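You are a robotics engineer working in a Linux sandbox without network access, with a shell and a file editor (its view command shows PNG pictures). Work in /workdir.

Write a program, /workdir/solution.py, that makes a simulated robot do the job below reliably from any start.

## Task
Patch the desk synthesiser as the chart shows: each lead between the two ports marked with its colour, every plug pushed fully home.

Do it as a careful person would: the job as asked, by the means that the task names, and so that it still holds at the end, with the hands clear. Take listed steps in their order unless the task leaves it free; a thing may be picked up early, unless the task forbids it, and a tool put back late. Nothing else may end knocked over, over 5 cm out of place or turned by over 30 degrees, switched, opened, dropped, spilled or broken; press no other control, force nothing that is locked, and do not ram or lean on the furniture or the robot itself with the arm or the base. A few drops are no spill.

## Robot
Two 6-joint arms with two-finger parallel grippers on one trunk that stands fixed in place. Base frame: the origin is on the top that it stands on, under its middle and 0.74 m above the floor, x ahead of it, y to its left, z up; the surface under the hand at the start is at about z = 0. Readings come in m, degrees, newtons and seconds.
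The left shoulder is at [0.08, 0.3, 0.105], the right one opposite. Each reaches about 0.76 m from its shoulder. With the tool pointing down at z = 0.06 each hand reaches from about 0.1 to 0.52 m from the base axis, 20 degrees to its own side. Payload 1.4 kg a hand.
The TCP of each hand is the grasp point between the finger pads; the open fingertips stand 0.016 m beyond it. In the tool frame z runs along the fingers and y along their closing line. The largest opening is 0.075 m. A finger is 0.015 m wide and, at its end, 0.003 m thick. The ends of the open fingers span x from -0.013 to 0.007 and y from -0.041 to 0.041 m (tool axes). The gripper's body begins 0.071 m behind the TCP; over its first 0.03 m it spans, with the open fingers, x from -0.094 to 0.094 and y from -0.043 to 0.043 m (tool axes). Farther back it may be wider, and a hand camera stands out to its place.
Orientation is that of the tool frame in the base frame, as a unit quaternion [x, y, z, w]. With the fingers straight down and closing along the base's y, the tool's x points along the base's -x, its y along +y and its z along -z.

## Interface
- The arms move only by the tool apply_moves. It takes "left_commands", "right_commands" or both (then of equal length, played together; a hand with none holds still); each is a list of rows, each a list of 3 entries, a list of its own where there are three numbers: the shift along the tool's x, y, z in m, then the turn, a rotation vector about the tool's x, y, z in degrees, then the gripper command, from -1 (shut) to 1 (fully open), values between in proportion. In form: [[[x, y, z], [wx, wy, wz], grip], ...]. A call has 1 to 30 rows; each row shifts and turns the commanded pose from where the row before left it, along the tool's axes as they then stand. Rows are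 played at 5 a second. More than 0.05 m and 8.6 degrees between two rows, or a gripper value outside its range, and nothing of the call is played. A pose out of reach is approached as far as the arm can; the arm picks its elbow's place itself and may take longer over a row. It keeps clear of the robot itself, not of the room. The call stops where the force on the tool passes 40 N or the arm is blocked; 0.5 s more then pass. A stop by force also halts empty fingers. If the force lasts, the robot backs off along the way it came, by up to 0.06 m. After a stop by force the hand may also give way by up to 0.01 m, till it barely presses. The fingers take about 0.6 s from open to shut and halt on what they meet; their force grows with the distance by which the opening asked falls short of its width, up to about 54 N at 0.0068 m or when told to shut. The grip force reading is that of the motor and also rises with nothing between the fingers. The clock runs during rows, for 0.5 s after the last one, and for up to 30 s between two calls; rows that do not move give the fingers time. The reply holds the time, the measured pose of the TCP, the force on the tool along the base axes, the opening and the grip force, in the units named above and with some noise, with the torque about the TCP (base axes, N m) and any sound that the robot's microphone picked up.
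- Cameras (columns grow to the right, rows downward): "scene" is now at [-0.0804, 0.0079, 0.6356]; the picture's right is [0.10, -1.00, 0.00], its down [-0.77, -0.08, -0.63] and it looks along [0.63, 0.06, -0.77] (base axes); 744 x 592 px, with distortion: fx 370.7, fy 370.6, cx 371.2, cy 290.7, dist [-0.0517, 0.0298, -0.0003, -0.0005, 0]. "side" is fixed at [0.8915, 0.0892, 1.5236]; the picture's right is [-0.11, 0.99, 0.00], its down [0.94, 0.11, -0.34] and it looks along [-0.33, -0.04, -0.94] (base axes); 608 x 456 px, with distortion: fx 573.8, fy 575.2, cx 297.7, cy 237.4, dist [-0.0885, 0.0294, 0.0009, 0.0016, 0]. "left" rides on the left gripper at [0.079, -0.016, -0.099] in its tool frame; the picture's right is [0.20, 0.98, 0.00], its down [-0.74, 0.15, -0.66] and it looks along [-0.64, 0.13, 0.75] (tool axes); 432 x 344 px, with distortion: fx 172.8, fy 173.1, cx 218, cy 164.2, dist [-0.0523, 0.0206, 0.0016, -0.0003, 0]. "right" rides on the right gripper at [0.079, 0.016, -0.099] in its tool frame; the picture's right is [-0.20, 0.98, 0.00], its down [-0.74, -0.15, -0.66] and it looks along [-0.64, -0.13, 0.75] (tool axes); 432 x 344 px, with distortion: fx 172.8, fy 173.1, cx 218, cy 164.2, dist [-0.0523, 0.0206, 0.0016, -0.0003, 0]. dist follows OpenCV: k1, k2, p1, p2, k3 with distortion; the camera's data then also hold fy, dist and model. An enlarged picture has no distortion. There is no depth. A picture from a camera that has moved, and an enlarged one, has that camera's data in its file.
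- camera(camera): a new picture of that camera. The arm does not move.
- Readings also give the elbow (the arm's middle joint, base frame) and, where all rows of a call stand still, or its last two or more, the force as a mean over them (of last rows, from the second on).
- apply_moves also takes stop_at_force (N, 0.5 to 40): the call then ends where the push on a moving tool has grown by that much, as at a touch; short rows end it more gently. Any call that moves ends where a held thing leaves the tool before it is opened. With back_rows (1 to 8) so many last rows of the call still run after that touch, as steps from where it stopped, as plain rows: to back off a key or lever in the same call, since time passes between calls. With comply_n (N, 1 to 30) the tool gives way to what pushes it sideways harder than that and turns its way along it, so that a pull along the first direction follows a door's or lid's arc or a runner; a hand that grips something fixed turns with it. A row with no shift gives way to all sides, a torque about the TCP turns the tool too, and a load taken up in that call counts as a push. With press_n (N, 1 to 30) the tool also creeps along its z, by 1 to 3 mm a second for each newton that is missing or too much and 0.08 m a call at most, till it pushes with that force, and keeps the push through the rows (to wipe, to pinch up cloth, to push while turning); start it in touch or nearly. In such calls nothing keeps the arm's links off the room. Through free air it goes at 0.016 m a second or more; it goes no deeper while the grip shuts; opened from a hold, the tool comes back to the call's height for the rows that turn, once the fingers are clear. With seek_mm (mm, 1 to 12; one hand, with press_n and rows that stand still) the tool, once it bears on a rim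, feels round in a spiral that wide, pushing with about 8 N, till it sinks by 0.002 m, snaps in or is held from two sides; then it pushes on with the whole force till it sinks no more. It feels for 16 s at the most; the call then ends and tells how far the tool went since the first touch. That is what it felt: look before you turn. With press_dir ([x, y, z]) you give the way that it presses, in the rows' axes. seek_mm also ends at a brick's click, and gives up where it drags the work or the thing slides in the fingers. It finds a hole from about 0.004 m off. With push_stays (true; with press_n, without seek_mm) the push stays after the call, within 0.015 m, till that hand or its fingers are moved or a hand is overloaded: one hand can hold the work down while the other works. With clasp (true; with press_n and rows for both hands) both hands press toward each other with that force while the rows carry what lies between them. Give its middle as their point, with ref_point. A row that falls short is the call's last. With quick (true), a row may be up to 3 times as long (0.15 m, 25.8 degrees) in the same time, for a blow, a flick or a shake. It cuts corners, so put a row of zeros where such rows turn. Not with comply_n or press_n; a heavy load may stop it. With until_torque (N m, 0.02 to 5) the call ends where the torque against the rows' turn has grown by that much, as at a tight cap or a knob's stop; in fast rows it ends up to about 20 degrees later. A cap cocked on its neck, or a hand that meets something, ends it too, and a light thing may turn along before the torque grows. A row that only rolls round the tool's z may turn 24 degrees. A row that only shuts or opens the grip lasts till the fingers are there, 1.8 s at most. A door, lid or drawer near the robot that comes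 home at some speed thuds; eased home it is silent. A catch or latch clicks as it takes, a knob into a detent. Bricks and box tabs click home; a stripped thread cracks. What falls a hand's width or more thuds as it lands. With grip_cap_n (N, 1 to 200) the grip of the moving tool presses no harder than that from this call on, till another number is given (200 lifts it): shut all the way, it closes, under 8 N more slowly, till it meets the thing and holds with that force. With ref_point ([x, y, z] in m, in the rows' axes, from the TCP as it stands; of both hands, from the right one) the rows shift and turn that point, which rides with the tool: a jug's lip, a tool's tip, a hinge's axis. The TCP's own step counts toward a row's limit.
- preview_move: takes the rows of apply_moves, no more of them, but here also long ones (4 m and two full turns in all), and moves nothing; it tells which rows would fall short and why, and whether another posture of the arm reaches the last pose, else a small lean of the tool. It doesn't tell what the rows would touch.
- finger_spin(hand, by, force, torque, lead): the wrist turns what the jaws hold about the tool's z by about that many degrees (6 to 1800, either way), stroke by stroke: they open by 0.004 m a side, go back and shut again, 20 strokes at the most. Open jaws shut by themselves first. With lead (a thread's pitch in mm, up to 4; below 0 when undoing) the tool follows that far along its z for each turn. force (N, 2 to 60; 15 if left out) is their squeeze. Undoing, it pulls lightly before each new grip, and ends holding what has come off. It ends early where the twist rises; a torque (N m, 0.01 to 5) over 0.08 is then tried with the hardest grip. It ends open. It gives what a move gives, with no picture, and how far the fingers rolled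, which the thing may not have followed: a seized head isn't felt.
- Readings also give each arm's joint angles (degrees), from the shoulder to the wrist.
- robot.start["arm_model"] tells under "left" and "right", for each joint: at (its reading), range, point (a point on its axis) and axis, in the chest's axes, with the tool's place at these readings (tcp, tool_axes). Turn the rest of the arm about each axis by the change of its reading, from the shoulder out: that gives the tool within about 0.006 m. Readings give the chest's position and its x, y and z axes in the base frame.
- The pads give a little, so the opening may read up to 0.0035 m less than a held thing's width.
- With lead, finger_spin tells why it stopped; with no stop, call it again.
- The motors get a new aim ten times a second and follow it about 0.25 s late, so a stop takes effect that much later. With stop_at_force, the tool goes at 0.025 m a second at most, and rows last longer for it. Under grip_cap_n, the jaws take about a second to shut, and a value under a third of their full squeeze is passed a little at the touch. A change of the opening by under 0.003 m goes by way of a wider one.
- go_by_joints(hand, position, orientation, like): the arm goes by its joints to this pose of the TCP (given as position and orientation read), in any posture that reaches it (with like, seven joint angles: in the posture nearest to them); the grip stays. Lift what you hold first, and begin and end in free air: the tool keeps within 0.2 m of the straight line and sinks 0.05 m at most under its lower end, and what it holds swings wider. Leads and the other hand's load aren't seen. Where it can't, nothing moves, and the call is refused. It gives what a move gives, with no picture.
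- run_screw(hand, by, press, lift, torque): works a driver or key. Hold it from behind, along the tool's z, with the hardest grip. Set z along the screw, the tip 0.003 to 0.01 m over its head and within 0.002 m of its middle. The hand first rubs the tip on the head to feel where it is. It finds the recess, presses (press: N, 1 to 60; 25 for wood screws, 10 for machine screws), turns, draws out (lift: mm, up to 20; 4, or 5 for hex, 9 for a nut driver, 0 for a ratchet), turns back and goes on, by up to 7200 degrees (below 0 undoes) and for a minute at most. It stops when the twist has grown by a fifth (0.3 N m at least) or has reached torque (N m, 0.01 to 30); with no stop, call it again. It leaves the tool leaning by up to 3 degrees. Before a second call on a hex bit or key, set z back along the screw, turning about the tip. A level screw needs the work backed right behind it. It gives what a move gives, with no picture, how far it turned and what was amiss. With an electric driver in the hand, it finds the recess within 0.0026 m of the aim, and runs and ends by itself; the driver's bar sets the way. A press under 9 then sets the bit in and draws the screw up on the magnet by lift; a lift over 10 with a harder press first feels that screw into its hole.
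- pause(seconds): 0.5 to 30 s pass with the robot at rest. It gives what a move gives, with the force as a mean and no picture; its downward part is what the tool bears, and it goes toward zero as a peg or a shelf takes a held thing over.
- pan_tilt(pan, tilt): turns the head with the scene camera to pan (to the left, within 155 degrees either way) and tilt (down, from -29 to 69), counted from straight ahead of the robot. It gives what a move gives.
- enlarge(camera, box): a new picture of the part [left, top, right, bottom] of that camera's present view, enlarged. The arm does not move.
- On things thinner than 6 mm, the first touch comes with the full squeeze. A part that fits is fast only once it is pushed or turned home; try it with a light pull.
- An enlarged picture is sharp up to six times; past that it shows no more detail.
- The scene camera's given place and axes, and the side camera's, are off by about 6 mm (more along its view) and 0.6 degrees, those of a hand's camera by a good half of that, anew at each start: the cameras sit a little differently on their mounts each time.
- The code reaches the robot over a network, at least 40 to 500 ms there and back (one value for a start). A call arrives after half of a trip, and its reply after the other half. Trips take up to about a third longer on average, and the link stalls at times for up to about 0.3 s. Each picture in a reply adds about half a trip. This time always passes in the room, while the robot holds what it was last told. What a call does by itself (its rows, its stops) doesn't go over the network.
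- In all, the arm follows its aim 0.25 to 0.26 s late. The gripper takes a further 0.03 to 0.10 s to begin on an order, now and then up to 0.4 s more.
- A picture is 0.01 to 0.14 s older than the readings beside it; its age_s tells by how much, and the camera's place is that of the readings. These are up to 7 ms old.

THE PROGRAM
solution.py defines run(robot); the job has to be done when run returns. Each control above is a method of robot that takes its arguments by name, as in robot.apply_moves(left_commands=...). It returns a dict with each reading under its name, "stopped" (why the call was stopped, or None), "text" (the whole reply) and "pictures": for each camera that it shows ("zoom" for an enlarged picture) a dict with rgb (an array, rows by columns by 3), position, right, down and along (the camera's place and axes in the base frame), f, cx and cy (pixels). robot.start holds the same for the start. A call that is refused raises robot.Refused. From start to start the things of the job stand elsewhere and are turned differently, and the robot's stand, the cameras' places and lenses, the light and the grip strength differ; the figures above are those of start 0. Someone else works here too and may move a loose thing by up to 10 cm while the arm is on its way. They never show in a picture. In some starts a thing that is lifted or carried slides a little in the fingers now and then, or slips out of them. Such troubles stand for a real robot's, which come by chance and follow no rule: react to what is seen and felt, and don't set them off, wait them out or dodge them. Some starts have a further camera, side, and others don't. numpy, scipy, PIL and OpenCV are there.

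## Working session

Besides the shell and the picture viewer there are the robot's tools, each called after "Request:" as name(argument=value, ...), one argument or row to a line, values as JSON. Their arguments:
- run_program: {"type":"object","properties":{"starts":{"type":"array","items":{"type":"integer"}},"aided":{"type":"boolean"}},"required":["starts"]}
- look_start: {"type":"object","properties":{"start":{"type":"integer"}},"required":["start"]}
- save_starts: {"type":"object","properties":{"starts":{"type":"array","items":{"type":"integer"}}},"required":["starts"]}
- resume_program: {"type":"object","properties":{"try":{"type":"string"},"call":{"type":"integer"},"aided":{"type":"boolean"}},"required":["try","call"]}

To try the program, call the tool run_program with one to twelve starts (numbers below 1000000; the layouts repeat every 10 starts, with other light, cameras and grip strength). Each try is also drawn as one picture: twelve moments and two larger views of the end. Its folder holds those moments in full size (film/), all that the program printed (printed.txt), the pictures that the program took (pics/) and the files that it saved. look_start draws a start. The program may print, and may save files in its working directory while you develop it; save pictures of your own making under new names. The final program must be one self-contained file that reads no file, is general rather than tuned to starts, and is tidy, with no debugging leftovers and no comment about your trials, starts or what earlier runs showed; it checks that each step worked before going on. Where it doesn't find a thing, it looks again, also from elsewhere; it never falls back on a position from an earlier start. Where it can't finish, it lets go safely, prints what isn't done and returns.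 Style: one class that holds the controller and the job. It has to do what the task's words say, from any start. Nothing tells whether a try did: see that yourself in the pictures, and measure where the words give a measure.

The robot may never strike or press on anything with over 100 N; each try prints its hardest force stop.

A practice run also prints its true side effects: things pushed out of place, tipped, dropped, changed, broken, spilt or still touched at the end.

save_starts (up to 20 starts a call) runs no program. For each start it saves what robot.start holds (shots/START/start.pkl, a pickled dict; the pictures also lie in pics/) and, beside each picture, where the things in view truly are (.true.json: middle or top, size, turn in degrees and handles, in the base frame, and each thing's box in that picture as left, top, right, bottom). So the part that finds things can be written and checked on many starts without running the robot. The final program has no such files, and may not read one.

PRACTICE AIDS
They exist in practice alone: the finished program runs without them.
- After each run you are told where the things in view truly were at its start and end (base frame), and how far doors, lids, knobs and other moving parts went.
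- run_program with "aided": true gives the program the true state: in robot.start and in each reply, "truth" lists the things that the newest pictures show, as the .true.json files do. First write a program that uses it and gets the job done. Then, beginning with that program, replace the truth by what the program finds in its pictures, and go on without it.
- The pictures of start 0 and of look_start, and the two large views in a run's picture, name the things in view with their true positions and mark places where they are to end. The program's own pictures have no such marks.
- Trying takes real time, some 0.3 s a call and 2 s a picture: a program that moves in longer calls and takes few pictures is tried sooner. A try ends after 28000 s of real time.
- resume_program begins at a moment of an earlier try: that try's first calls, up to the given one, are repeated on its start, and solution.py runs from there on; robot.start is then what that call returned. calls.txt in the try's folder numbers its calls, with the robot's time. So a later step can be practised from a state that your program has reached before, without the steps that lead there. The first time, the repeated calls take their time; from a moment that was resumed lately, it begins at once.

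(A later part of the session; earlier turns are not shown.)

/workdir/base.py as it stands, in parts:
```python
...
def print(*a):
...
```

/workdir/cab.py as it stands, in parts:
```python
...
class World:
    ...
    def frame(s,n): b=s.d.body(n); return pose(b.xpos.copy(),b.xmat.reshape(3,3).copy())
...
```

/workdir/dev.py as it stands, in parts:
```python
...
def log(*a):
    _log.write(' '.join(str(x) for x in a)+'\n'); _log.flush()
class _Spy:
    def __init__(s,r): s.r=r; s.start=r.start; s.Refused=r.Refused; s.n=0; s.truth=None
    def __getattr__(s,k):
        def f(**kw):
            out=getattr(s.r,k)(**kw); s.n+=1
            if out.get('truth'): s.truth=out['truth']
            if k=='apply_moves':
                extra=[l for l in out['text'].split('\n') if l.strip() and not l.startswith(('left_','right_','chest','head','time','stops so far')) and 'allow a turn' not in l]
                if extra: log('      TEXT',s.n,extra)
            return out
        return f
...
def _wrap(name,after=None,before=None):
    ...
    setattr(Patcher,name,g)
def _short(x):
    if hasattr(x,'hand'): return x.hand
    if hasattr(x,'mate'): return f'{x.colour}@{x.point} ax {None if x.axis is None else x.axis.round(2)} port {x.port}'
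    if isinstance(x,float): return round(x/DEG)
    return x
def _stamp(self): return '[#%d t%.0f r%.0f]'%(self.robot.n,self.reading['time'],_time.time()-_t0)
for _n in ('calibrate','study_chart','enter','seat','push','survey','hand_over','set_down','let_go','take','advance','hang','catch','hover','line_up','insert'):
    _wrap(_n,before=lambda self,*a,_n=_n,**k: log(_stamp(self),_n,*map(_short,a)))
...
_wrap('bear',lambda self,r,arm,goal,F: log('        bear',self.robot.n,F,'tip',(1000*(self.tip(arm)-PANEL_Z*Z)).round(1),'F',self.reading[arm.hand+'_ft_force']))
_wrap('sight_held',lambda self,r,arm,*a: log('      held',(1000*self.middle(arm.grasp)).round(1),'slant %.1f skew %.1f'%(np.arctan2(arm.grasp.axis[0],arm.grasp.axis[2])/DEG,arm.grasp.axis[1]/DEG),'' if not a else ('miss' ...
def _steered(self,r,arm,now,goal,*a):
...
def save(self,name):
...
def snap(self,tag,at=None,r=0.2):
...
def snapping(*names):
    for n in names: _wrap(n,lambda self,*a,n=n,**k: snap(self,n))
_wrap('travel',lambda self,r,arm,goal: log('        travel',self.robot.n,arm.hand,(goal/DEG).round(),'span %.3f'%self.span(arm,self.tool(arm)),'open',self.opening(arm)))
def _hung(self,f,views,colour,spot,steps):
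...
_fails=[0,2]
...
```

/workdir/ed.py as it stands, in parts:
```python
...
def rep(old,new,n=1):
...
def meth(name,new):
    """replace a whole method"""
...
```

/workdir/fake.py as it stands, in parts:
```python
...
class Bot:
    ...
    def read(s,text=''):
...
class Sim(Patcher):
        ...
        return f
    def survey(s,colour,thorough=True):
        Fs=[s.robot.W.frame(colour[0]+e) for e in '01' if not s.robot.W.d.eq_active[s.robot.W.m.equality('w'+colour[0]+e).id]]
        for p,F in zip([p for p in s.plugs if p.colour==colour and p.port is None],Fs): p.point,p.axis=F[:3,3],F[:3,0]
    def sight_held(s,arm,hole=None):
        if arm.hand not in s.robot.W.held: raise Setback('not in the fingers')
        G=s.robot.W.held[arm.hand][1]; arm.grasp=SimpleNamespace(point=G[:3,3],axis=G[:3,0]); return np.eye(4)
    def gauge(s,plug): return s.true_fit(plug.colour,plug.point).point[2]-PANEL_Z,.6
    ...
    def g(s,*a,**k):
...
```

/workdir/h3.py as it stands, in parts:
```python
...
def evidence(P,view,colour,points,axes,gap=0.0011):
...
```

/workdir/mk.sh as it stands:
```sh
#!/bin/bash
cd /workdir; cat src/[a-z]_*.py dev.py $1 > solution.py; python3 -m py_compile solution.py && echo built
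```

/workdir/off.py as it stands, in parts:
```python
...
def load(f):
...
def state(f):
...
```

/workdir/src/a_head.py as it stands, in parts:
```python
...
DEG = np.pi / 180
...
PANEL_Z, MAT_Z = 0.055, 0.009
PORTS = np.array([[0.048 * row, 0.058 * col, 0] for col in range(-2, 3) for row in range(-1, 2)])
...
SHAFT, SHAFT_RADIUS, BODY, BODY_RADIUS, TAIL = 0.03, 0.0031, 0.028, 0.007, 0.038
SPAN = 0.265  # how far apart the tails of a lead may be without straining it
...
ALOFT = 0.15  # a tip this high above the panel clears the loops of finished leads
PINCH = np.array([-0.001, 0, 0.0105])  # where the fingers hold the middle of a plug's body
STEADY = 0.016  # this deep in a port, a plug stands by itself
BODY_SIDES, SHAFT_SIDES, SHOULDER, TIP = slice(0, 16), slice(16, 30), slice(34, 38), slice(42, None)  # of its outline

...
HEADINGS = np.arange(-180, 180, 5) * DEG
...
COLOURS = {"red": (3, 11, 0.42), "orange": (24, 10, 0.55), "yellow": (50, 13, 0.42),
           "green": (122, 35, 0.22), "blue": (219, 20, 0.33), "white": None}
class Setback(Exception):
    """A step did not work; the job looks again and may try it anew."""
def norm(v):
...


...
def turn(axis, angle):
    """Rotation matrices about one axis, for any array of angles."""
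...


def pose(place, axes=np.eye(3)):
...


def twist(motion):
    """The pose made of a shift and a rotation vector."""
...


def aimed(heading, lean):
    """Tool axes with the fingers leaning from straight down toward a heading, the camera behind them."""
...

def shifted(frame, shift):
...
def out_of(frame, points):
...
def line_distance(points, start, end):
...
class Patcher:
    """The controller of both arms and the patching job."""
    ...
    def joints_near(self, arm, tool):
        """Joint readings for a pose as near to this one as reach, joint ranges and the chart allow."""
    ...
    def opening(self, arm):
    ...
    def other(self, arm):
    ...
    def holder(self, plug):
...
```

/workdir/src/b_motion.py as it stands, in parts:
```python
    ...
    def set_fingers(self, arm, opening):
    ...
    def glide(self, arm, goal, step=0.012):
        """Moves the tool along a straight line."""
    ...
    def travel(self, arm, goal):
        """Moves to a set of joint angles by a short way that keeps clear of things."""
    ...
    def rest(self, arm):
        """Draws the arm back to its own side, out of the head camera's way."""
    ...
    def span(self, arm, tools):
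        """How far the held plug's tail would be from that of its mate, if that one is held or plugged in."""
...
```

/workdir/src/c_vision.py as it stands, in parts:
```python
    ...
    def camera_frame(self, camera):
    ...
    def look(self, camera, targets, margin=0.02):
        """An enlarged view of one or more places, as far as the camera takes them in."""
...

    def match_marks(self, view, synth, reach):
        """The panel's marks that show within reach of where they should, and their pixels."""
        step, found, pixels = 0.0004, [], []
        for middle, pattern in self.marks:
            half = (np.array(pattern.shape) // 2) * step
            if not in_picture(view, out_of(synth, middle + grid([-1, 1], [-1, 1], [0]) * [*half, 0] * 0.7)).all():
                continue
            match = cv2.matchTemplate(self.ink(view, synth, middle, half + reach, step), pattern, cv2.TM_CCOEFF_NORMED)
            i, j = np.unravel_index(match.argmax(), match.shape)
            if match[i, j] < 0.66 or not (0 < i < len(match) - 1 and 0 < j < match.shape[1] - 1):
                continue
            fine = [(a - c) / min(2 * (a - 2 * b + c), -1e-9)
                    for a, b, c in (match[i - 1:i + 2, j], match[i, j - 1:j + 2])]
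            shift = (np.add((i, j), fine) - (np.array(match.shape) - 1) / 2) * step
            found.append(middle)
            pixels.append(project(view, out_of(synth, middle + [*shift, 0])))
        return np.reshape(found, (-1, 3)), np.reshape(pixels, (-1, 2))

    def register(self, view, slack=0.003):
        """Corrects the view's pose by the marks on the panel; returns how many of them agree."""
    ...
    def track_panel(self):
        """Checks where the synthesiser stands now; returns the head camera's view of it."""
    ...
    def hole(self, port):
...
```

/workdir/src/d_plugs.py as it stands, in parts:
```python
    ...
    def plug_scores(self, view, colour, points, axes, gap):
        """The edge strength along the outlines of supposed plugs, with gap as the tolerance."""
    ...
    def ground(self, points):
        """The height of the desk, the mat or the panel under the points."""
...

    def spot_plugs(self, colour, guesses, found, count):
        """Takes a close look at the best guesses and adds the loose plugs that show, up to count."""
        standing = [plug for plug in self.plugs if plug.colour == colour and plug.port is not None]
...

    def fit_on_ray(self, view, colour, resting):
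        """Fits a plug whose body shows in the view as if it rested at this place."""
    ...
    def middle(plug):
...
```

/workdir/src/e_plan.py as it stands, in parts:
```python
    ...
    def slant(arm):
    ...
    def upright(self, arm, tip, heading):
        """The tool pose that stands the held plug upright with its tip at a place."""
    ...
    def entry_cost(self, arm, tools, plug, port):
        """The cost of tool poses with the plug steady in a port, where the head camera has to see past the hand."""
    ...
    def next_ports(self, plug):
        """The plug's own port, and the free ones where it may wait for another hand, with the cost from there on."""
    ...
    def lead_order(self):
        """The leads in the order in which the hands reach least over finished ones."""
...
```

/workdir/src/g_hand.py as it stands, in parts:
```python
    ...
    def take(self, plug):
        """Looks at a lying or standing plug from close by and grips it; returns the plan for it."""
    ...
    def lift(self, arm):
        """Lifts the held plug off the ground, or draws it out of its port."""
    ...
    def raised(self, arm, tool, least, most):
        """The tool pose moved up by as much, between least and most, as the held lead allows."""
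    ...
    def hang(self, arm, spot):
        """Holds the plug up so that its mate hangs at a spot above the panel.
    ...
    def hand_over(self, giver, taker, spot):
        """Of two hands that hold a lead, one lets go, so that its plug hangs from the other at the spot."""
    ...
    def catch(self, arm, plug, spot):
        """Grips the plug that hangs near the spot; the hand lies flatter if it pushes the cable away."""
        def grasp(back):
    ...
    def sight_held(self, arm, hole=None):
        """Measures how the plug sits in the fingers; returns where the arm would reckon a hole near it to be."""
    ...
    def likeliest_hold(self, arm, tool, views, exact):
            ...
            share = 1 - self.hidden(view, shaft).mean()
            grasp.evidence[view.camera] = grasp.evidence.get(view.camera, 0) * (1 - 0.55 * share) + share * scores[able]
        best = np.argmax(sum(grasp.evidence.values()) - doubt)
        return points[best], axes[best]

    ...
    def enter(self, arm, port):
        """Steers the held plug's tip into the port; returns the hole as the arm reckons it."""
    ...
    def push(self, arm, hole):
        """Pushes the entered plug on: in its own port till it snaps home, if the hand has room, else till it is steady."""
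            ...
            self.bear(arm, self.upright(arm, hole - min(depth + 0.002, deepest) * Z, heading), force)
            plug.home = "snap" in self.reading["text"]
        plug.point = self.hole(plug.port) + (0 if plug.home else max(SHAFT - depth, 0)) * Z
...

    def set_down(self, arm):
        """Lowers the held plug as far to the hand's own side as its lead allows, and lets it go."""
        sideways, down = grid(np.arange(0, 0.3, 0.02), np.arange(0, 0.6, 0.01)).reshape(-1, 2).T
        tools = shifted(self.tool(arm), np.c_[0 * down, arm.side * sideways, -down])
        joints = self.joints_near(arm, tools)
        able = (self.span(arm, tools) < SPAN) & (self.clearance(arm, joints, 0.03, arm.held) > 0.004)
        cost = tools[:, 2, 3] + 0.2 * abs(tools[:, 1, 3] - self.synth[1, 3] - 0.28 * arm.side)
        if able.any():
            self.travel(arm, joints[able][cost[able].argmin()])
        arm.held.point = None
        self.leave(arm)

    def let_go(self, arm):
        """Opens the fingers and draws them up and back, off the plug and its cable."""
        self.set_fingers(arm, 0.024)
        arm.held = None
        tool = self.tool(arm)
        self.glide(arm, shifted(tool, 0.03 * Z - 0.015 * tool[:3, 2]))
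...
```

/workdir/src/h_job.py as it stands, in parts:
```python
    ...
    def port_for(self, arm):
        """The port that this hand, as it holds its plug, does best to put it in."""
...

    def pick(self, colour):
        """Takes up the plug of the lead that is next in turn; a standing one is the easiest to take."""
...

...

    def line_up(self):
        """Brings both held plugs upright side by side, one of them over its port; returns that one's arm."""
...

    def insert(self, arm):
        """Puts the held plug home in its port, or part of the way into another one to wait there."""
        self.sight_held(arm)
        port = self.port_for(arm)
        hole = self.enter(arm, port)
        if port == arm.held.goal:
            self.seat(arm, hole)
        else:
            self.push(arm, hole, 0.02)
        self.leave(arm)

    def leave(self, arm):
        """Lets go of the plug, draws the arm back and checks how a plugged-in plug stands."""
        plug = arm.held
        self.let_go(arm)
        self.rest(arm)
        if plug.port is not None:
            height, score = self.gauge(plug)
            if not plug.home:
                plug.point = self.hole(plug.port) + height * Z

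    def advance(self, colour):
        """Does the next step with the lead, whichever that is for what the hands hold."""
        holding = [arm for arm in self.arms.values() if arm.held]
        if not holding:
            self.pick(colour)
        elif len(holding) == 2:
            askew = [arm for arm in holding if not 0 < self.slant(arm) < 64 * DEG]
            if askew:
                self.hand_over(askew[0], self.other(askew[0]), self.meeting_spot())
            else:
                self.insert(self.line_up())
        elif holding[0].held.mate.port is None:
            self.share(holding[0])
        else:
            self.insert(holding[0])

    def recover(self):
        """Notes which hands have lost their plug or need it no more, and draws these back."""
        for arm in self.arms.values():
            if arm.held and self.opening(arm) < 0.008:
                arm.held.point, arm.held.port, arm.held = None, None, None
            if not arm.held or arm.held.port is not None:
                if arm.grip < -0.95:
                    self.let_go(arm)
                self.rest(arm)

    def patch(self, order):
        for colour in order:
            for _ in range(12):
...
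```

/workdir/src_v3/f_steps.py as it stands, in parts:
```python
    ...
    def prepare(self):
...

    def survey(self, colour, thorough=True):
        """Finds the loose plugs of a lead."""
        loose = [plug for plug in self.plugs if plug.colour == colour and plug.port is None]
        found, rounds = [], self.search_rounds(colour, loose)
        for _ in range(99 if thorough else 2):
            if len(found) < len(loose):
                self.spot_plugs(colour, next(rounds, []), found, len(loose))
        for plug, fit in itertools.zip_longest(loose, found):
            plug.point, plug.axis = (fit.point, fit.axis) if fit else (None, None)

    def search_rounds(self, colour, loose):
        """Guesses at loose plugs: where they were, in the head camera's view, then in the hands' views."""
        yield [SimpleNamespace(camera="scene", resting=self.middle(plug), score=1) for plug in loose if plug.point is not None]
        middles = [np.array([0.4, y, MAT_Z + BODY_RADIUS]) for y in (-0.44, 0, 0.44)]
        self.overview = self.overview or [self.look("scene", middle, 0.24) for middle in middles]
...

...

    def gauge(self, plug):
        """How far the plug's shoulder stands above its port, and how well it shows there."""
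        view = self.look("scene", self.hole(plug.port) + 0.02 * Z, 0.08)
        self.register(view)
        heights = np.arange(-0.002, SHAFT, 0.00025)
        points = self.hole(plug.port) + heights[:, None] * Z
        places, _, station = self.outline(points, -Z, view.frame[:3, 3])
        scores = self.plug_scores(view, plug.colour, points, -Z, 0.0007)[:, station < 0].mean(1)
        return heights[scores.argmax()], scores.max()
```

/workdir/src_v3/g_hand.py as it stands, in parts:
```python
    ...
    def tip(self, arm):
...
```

```bash
cd /workdir && cat > p1.py <<'E'
from ed import *
meth("gauge",'''
    def gauge(self, plug):
        """How far the plug's shoulder stands above its port, and how well it shows there: 0 if the port is empty."""
        view = self.look("scene", self.hole(plug.port) + 0.02 * Z, 0.08)
        self.register(view)
        heights = np.arange(-0.002, SHAFT - 0.005, 0.00025)
        scores = self.plug_scores(view, plug.colour, self.hole(plug.port) + heights[:, None] * Z, -Z, 0.0007)
        scores = np.delete(scores, np.r_[SHAFT_SIDES, TIP], 1).mean(1)
        empty = (norm(self.match_marks(view, self.synth, 0.002, 0.8)[0] - PORTS[plug.port]) < 0.001).any()
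        return heights[scores.argmax()], 0 if empty else scores.max()

    def inspect(self, plug):
        """Checks by sight that a plug stands in its port, and how deep; a poor view does not gainsay its snap."""
        height, score = self.gauge(plug)
        if score < (0.01 if plug.home else 0.12):
            plug.point, plug.port, plug.home = None, None, False
        elif not plug.home or score > 0.33 and height > 0.003:
            plug.point = self.hole(plug.port) + height * Z
            plug.home = plug.port == plug.goal and score > 0.33 and height < 0.001
''')
rep("slice(42, None)","slice(42, 49)")
rep("def match_marks(self, view, synth, reach):","def match_marks(self, view, synth, reach, least=0.66):")
rep("if match[i, j] < 0.66 or","if match[i, j] < least or")
rep("""    def survey(self, colour, thorough=True):
        \"\"\"Finds the loose plugs of a lead.\"\"\"
        loose = [plug for plug in self.plugs if plug.colour == colour and plug.port is None]
        found, rounds = [], self.search_rounds(colour, loose)
        for _ in range(99 if thorough else 2):
            if len(found) < len(loose):
                self.spot_plugs(colour, next(rounds, []), found, len(loose))
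        for plug, fit in itertools.zip_longest(loose, found):
            plug.point, plug.axis = (fit.point, fit.axis) if fit else (None, None)
""","""    def survey(self, loose):
        \"\"\"Looks for the plugs of a loose lead till one is found that a hand can take.\"\"\"
        found = []
        for guesses in self.search_rounds(loose[0].colour, loose):
            self.spot_plugs(loose[0].colour, guesses, found)
            for plug, fit in itertools.zip_longest(loose, found):
                plug.point, plug.axis = (fit.point, fit.axis) if fit else (None, None)
            if any(np.isfinite(self.plan(plug).cost) for plug in loose[:len(found)]):
                break
""")
rep("""        yield [SimpleNamespace(camera="scene", resting=self.middle(plug), score=1) for plug in loose if plug.point is not None]
""","")
rep("Guesses at loose plugs: where they were, in the head","Guesses at loose plugs: in the head")
rep("def search_rounds(self, colour, loose):","def search_rounds(self, colour):")
rep("self.search_rounds(loose[0].colour, loose)","self.search_rounds(loose[0].colour)")
meth("spot_plugs",'''
    def spot_plugs(self, colour, guesses, found):
        """Takes a close look at the best guesses and adds the loose plugs that show, up to two."""
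        for guess in sorted(guesses, key=lambda guess: -guess.score)[:5]:
            eye = self.camera_frame(guess.camera)[:3, 3]
            if len(found) == 2 or guess.score < 0.25:
                break
            if any(line_distance(self.middle(each), eye, guess.resting) < 0.014 for each in found):
                continue
            fit = self.fit_on_ray(self.look(guess.camera, guess.resting, 0.065), colour, guess.resting)
            if (fit.score > 0.42 and fit.body > (0.4 if COLOURS[colour] else 0.5)
                    and all(norm(self.middle(fit) - self.middle(each)) > 0.012 for each in found)):
                found.append(fit)
''')
meth("set_down",'''
    def set_down(self, arm):
        """Lowers the held plug as far to the hand's own side as its lead allows, and lets it go."""
        spots = np.linspace(out_of(self.synth, 0.3 * arm.side * Y), self.tip(arm), 30)
        spots[:, 2] = self.ground(spots) + 0.06
        tools = pose(spots, aimed(-arm.side * 70 * DEG, 20 * DEG))
        tool = tools[np.argmax(self.span(arm, tools) < SPAN)]
        self.travel(arm, self.joints_near(arm, self.raised(arm, tool, 0, 0.35)))
        self.glide(arm, tool, 0.02)
        arm.held.point = None
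        self.let_go(arm)
''')
meth("let_go",'''
    def let_go(self, arm):
        """Opens the fingers, draws them up and back, off the plug and its cable, and rests the arm."""
        self.rise(arm) if False else None
''')
rep('''        self.rise(arm) if False else None
''','''        arm.held = None
        self.set_fingers(arm, max(self.opening(arm), 0.024))
        tool = self.tool(arm)
        if tool[2, 3] < 0.19:
            self.glide(arm, shifted(tool, 0.03 * Z - 0.015 * tool[:3, 2]))
            self.glide(arm, shifted(tool, (0.22 - tool[2, 3]) * Z - 0.04 * tool[:3, 2]), 0.02)
        self.rest(arm)
''')
rep("max(self.opening(arm), 0.024)","np.clip(self.opening(arm), 0.024, 0.07)")
s=open('src/h_job.py').read()
s=s[:s.index('    def pick(')]+'''    def pick(self, ends):
        """Takes up the plug of a lead that is next in turn; a standing one is the easiest to take."""
        self.track_panel()
        choices = [plug for plug in ends if plug.port is not None and (plug.mate.port is None or not plug.home)]
        if not choices:
            self.survey(ends)
            choices = [plug for plug in ends if plug.point is not None]
        if not choices:
            raise Setback(f"the {ends[0].colour} lead was not found")
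        plug = min(choices, key=lambda plug: self.plan(plug).cost)
        plan = self.take(plug)
        if plug.mate.port is not None and plug.port == plug.goal:
            self.push(plan.arm, self.hole(plug.goal) + plan.drift)
            self.let_go(plan.arm)
            self.inspect(plug)
        else:
            self.lift(plan.arm)

    def meeting_spot(self):
        return np.array([0.4, np.clip(self.synth[1, 3] - 0.01, -0.03, 0.03), PANEL_Z + ALOFT + 0.045])

    def share(self, arm):
        """Lets the mate of the held plug hang, for the other hand to take it."""
        arm.grasp.tries += 1
        self.hang(arm, self.meeting_spot())
        self.catch(self.other(arm), arm.held.mate, self.meeting_spot())
        arm.grasp.tries = 0
        self.arms["right"].held.goal, self.arms["left"].held.goal = sorted(self.wanted[arm.held.colour])
        self.sight_held(self.other(arm))

'''+s[s.index('    def line_up('):s.index('    def insert(')]+'''    def insert(self, arm):
        """Puts the held plug home in its port, or part of the way into that or another one to be taken anew."""
        plug = arm.held
        arm.grasp.tries += 1
        self.sight_held(arm)
        self.push(arm, self.enter(arm, self.port_for(arm)))
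        self.let_go(arm)
        self.inspect(plug)

    def advance(self, ends):
        """Does the next step with a lead, whichever that is for what the hands hold."""
        holding = [arm for arm in self.arms.values() if arm.held]
        awkward = [arm for arm in holding if arm.grasp.tries > 1 or not 0 < self.slant(arm) < 67 * DEG]
        if not holding:
            self.pick(ends)
        elif len(holding) == 2 and awkward:
            self.hand_over(awkward[0], self.other(awkward[0]), self.meeting_spot())
        elif len(holding) == 2:
            self.insert(self.line_up())
        elif holding[0].held.mate.port is None and holding[0].grasp.tries < 3:
            self.share(holding[0])
        elif awkward:
            self.set_down(holding[0])
        else:
            self.insert(holding[0])

    def recover(self, ends):
        """After a setback, notes which plugs are lost, raises those still held and draws the other hands back."""
        for arm in self.arms.values():
            if arm.held and self.opening(arm) < 0.009:
                arm.held.point = None if arm.held.port is None else arm.held.point
                arm.held = None
        for arm in self.arms.values():
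            with contextlib.suppress(Setback):
                if not arm.held or arm.held.port is not None:
                    self.let_go(arm)
                elif self.tip(arm)[2] < ALOFT:
                    self.glide(arm, self.raised(arm, self.tool(arm), 0, PANEL_Z + ALOFT - self.tip(arm)[2]))
        for plug in ends:
            if plug.port is not None and not self.holder(plug.mate):
                self.inspect(plug)

    def patch(self, colour):
        """Works at one lead till both its plugs are home, or else lays it down."""
        ends, setbacks = [plug for plug in self.plugs if plug.colour == colour], 0
        for _ in range(40):
            if setbacks > 7 or all(plug.home for plug in ends):
                break
            try:
                self.advance(ends)
            except Setback as setback:
                self.note(setback)
                setbacks += 1
                self.recover(ends)
        for arm in self.arms.values():
            if arm.held:
                with contextlib.suppress(Setback):
                    self.set_down(arm)
                with contextlib.suppress(Setback):
                    self.let_go(arm)

    def note(self, setback):
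        print(f"Setback: {setback}.")

    def work(self):
        """Patches all leads, looks them over and mends what is amiss; says what remains undone."""
        try:
            self.prepare()
            for _ in range(3):
                for colour in self.lead_order():
                    self.patch(colour)
                self.track_panel()
                for plug in self.plugs:
                    if plug.port is not None:
                        self.inspect(plug)
                if all(plug.home for plug in self.plugs):
                    break
        except Setback as setback:
            self.note(setback)
        undone = sorted({plug.colour for plug in self.plugs if not plug.home}) if self.plugs else list(COLOURS)
        print(f"Not patched: {', '.join(undone)}." if undone else "All leads are patched.")


def run(robot):
    Patcher(robot).work()
'''
open('src/h_job.py','w').write(s)
s=open('dev.py').read()
s=s.replace("('miss',(1000*(out_of(r,self.tip(arm))-a[0])).round(1))","('miss',(1000*(self.tip(arm)-r)).round(1)),arm.grasp.shown")
s=s.replace("def _short(x):\n","def _short(x):\n    if isinstance(x,list): return x[0].colour\n")
open('dev.py','w').write(s)
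E
python3 p1.py; cat > h10.py <<'E'
from off import *
import sys
for run in sys.argv[1:]:
    P=state(f'runs/{run}/state_prep.pkl'); print(run); t0=time.time()
    for colour in P.lead_order():
        ends=[p for p in P.plugs if p.colour==colour]; ends[0].goal,ends[1].goal=sorted(P.wanted[colour]); line='  %-7s'%colour
        for plug,hand in zip(ends,('right','left')):
            arm=P.arms[hand]; onward=P.next_ports(plug); line+=' | %s%-2d'%(hand[0],plug.goal)
            for sl in (48,53,59,65):
                ax=turn(Y,sl*DEG)@Z; arm.held=plug; arm.grasp=SimpleNamespace(point=PINCH+ax*BODY/2,axis=ax)
                c={port:onward[port]+P.entry_cost(arm,P.upright(arm,P.hole(port)-STEADY*Z,HEADINGS),plug,port).min() for port in onward}
                b=min(c,key=c.get); line+=' %2d:%4.1f'%(b,c[b]); arm.held=None
        for p in ends: p.port,p.point,p.axis,p.home=p.goal,P.hole(p.goal),-Z,True
        print(line)
E
python3 h10.py 026_start{2,5,11,8}
```

```text
026_start2
  blue    | r10 10: 0.6 10: 3.1  4: 3.9  4: 3.9 | l13 13: 0.0 13: 0.0 13: 0.0 13: 0.1
  white   | r7   7: 0.6  7: 3.2  4: 3.3  4: 3.3 | l14 14: 0.2 14: 0.1 14: 0.1 14: 0.2
  green   | r1   1: 0.0  1: 0.0  1: 0.0  1: 0.1 | l3   3: 2.1  3: 3.2  9: 3.7  9: 3.7
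  red     | r5   5: 0.3  5: 0.2  5: 0.1  5: 0.2 | l6   6: 0.7  6: 3.2  9: 3.5  9: 3.6
  yellow  | r8   8: 3.6  8: 4.7  2: 6.1  2: 6.0 | l9   9: 0.2  9: 0.2  9: 0.2  9: 0.3
  orange  | r2   2: 0.2  2: 0.1  2: 0.1  2: 0.2 | l12 12: 0.1 12: 0.1 12: 0.1 12: 0.2
026_start5
  blue    | r10  6: 3.3  6: 3.8  3: 3.9  3: 4.0 | l13 13: 0.0 13: 0.0 13: 0.0 13: 0.1
  white   | r7   7: 0.5  7: 3.1  4: 3.6  4: 3.6 | l14 14: 0.1 14: 0.1 14: 0.1 14: 0.2
  green   | r1   1: 0.0  1: 0.0  1: 0.0  1: 0.1 | l3   3: 0.8  3: 3.2  9: 4.4  9: 4.4
  red     | r5   5: 0.3  5: 0.2  5: 0.7  5: 1.0 | l6   6: 1.3  9: 3.7  9: 3.7  9: 3.7
  yellow  | r8   8: 5.4  8: 4.5  2: 8.4  2: 8.4 | l9   9: 0.2  9: 0.2  9: 0.2  9: 0.3
  orange  | r2   2: 0.2  2: 0.2  2: 0.2  2: 0.2 | l12 12: 0.1 12: 0.1 12: 0.1 12: 0.2
026_start11
  blue    | r10  3: 3.4  3: 3.4  3: 3.4  3: 3.4 | l13 13: 0.0 13: 0.0 13: 0.0 13: 0.1
  white   | r7   3: 4.1  3: 4.0  3: 4.0  3: 4.0 | l14 14: 0.2 14: 0.2 14: 0.1 14: 0.2
  green   | r1   1: 0.0  1: 0.0  1: 0.0  1: 0.1 | l3   3: 0.6  3: 3.1  9: 3.6  9: 3.6
  red     | r5   2: 4.4  5: 0.6  5: 0.1  5: 0.2 | l6   6: 0.7  6: 0.9  6: 2.0  9: 3.5
  yellow  | r8   0: 6.9  0: 6.9  0: 6.9  0: 6.9 | l9   9: 0.1  9: 0.1  9: 0.1  9: 0.3
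  orange  | r2   2: 0.2  2: 0.1  2: 0.1  2: 0.2 | l12 12: 0.1 12: 0.1 12: 0.1 12: 0.2
026_start8
  blue    | r10 10: 0.6 10: 3.1  4: 3.9  4: 3.9 | l13 13: 0.0 13: 0.0 13: 0.0 13: 0.1
  white   | r7   7: 0.6  7: 3.2  4: 3.3  4: 3.3 | l14 14: 0.2 14: 0.2 14: 0.1 14: 0.2
  green   | r1   1: 0.0  1: 0.0  1: 0.0  1: 0.1 | l3   9: 3.7  9: 3.7  9: 3.7  9: 3.7
  red     | r5   5: 0.2  5: 0.2  5: 0.1  5: 0.2 | l6   6: 0.7  6: 2.1  9: 4.4  9: 4.4
  yellow  | r8   8: 3.2  8: 4.7  2: 5.9  2: 5.9 | l9   9: 0.2  9: 0.2  9: 0.2  9: 0.3
  orange  | r2   2: 0.2  2: 0.1  2: 0.1  2: 0.2 | l12 12: 0.1 12: 0.1 12: 0.1 12: 0.2
```

```bash
cd /workdir && cat > p1.py <<'E'
from ed import *
rep(" and not self.holder(plug.mate):\n                self.inspect",":\n                self.inspect")
rep('plug.home = "snap" in self.reading["text"]','plug.home = plug.port == plug.goal and "snap" in self.reading["text"]')
E
python3 p1.py; cat > x1.py <<'E'
def run(robot):
  try:
    _fails[1]=7
    P=Patcher(_Spy(robot))
    _wrap('prepare',lambda self,r:(save(self,'prep'),log('synth',self.synth[:3,3],self.synth[1,0]/DEG,[a.errors[9:11] for a in self.arms.values()])))
    snapping('catch','hand_over','enter','let_go')
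    _limit[0]=4200
    P.work()
    log('all' if all(p.home for p in P.plugs) else 'not done',_stamp(P))
  except Exception: log(_tb.format_exc())
E
python3 - <<'E'
s=open('/workdir/dev.py').read()
s=s.replace("class _Spy:","_limit=[1e9]\nclass _Spy:").replace("            out=getattr(s.r,k)(**kw); s.n+=1\n","            if _time.time()-_t0>_limit[0]: raise RuntimeError('late')\n            out=getattr(s.r,k)(**kw); s.n+=1\n")
s=s.replace("_wrap('travel',","_wrap('dip',lambda self,r,*a: log('      dip',r))\n_wrap('travel',")
open('/workdir/dev.py','w').write(s)
s=open('/workdir/fake.py').read()
s=s.replace("def survey(s,colour,thorough=True):\n","def survey(s,loose):\n        colour=loose[0].colour\n")
s=s.replace("arm.grasp=SimpleNamespace(point=G[:3,3],axis=G[:3,0]); return np.eye(4)","arm.grasp.point,arm.grasp.axis,arm.grasp.shown=G[:3,3],G[:3,0],True; return hole")
open('/workdir/fake.py','w').write(s)
E
tail -n +81 fake.py; ./mk.sh x1.py
```

```text
        return r
    setattr(Sim,name,g)
def make(f='runs/018_start3/state_19.pkl',loud=True):
    P=state(f); P.__class__=Sim; P.loud=loud; P.fails=1
    for a in P.arms.values(): a.errors[:]=0; a.held=None; a.grip=0.; put(P,a,np.array([0,-12,82,70,0,0])*DEG)
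    for p in P.plugs: p.port=p.goal=p.point=None; p.home=False
    P.robot=Bot(P); P.robot.yr=(.45,-.45); return P
def mat_leads(P):
    return {c:(out_of(P.synth,np.array([x,y,-.039])),-np.sign(y)*P.synth[:3,1],np.sign(y)) for c,x,y in (('r',.042,-.208),('y',-.078,-.208),('b',.042,.208),('o',-.078,.208))}
if __name__=='__main__':
    for n in ('take','lift','hang','catch','hover','enter','seat','hand_over','leave'): watch(n,n not in('take','seat','lift'))
    P=make(); c=sys.argv[1]; P.robot.world({c[0]:mat_leads(P)[c[0]]}); t0=time.time()
    try: P.patch([c])
    except Exception: traceback.print_exc()
    print(time.time()-t0); sheet(P.robot.ims,4)
built
```

```bash
cd /workdir && sed -i "s/'enter','seat','hand_over','leave'/'enter','push','hand_over','let_go'/; s/('take','seat','lift')/('take','push','lift')/; s/P.patch(\[c\])/P.patch(c)/" fake.py && python3 fake.py red 2>&1 | tail -32 | cut -c1-160; cat > h11.py <<'E'
"""runs the real sight_held on saved views"""
from off import *
data=pickle.load(open('tmp/held.pkl','rb')); mem={}; t0=time.time()
for f,n,c,tilt in data:
    if 'start2/' not in f and 'start9' not in f: continue
    P,kind,vs,args,truth=load(f); arm=P.arms[vs[0].camera]; g=arm.grasp
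    if g.axis[1]==0: mem[arm.hand]=SimpleNamespace(point=g.point,axis=g.axis,first_axis=g.axis,evidence={})
    if n<2: continue
    arm.grasp=mem[arm.hand]; T=vs[0].frame@np.linalg.inv(arm.mount@twist(arm.errors[12:]))
    P.tool=lambda a:T; P.close_views=lambda *a:vs; P.register=lambda v:9
    P.sight_held(arm,0*X); e=(out_of(T,arm.grasp.point-.004*arm.grasp.axis)-c)*1000
    if norm(e)>2 or not arm.grasp.shown: print(f[14:-4],e.round(1),arm.grasp.shown)
print(time.time()-t0)
E
python3 h11.py
```

```text
  take    r  t12 slant 53 [-6 43 69 69 37 82] limit 10.5 gap 0.1 hands 459.3 brush -0.0 pull -0.0
  lift    r  t14 slant 53 [-6 40 63 79 37 82] limit 8.5 gap 17.1 hands 471.2 brush -0.0 pull -0.0
  hang    r  t31 slant 53 [  44   10   36   37   -7 -101] limit 7.0 gap 68.4 hands 265.7 brush -0.0 pull -0.2
    hanging [ 6. 24.  0.] [ 0.04  0.01 -1.  ]
    hanging [ 1. -5. -0.] [ 0.04 -0.   -1.  ]
    hanging [-8.  1.  0.] [ 0.01  0.   -1.  ]
  catch   l  t49 slant 55 [-24  20  44  84 -48  52] limit 0.5 gap -7.1 hands 120.5 brush -0.0 pull -0.2
  hover   r  t53 slant 53 [ 18  10  59  79  45 -49] limit 8.2 gap 162.6 hands 54.7 brush -0.0 pull -0.1
  hover   l  t55 slant 55 [-15  34  27  84 -48  50] limit 3.0 gap 163.6 hands 99.2 brush -0.0 pull -0.0
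  hover   r  t56 slant 53 [ 21  32  31  77  37 -35] limit 8.6 gap 173.2 hands 88.0 brush -0.0 pull -0.0
  enter   r 5 t67 slant 53 [ 18  35  61  57  47 -54] limit 4.8 gap 31.1 hands 88.4 brush -0.0 pull -0.1
  push    r  t77 slant 53 [ 18  36  64  52  47 -54] limit 30.9 gap 13.5 hands 113.0 brush -0.0 pull -0.1
  let_go  r  t87 None [  0 -12  82  70   0   0] limit 0.0 gap 5.0 hands 117.6 brush -0.0 pull -0.1
  enter   l 9 t98 slant 55 [-19   9  99  37 -46  46] limit 6.8 gap 22.3 hands 323.4 brush -0.0 pull -0.1
  push    l  t104 slant 55 [-19  10 101  34 -46  46] limit 30.9 gap 15.8 hands 347.1 brush -0.0 pull -0.0
  let_go  l  t114 None [  0 -12  82  70   0   0] limit 10.0 gap 4.9 hands 349.8 brush -0.0 pull -0.0
  take    l  t127 slant 40 [-23  19  81  62 -36  61] limit 1.1 gap 0.4 hands 327.7 brush -0.0 pull -0.0
  lift    l  t136 slant 40 [-22  15  54  86 -38  61] limit 1.5 gap 26.9 hands 310.5 brush -0.0 pull -0.1
  enter   l 6 t147 slant 42 [-30  21  76  58 -35  53] limit 1.1 gap 35.3 hands 260.5 brush -0.0 pull -0.1
  push    l  t157 slant 42 [-30  22  80  53 -35  53] limit 29.5 gap 13.7 hands 273.8 brush -0.0 pull -0.0
  let_go  l  t167 None [  0 -12  82  70   0   0] limit 0.2 gap 4.9 hands 274.3 brush -0.0 pull -0.0
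25.05884552001953Traceback (most recent call last):
  File "/workdir/h11.py", line 11, in <module>
    P.sight_held(arm,0*X); e=(out_of(T,arm.grasp.point-.004*arm.grasp.axis)-c)*1000
    ~~~~~~~~~~~~^^^^^^^^^
  File "<string>", line 1261, in sight_held
  File "<string>", line 1288, in likeliest_hold
ValueError: operands could not be broadcast together with shapes (5478,) (5471,) 
```

```bash
cd /workdir && cat > p1.py <<'E'
from ed import *
rep("+ share * scores[able]\n        best = np.argmax(sum(grasp.evidence.values()) - doubt)","+ share * scores\n        best = np.argmax(sum(grasp.evidence.values())[able] - doubt)")
E
python3 p1.py; python3 h11.py; ./mk.sh x1.py
```

```text
2/fits/0336_fit_47 [-0.8  1.5 -1.3] True
2/fits/0351_fit_50 [-0.9  3.5  0.9] True
2/fits/0415_fit_62 [ 0.9 -2.2  0.8] True
2/fits/0433_fit_65 [-2.5  3.8 -4.2] True
2/fits/0447_fit_68 [ 0.1  0.2 -7.6] True
37.67222332954407
built
```

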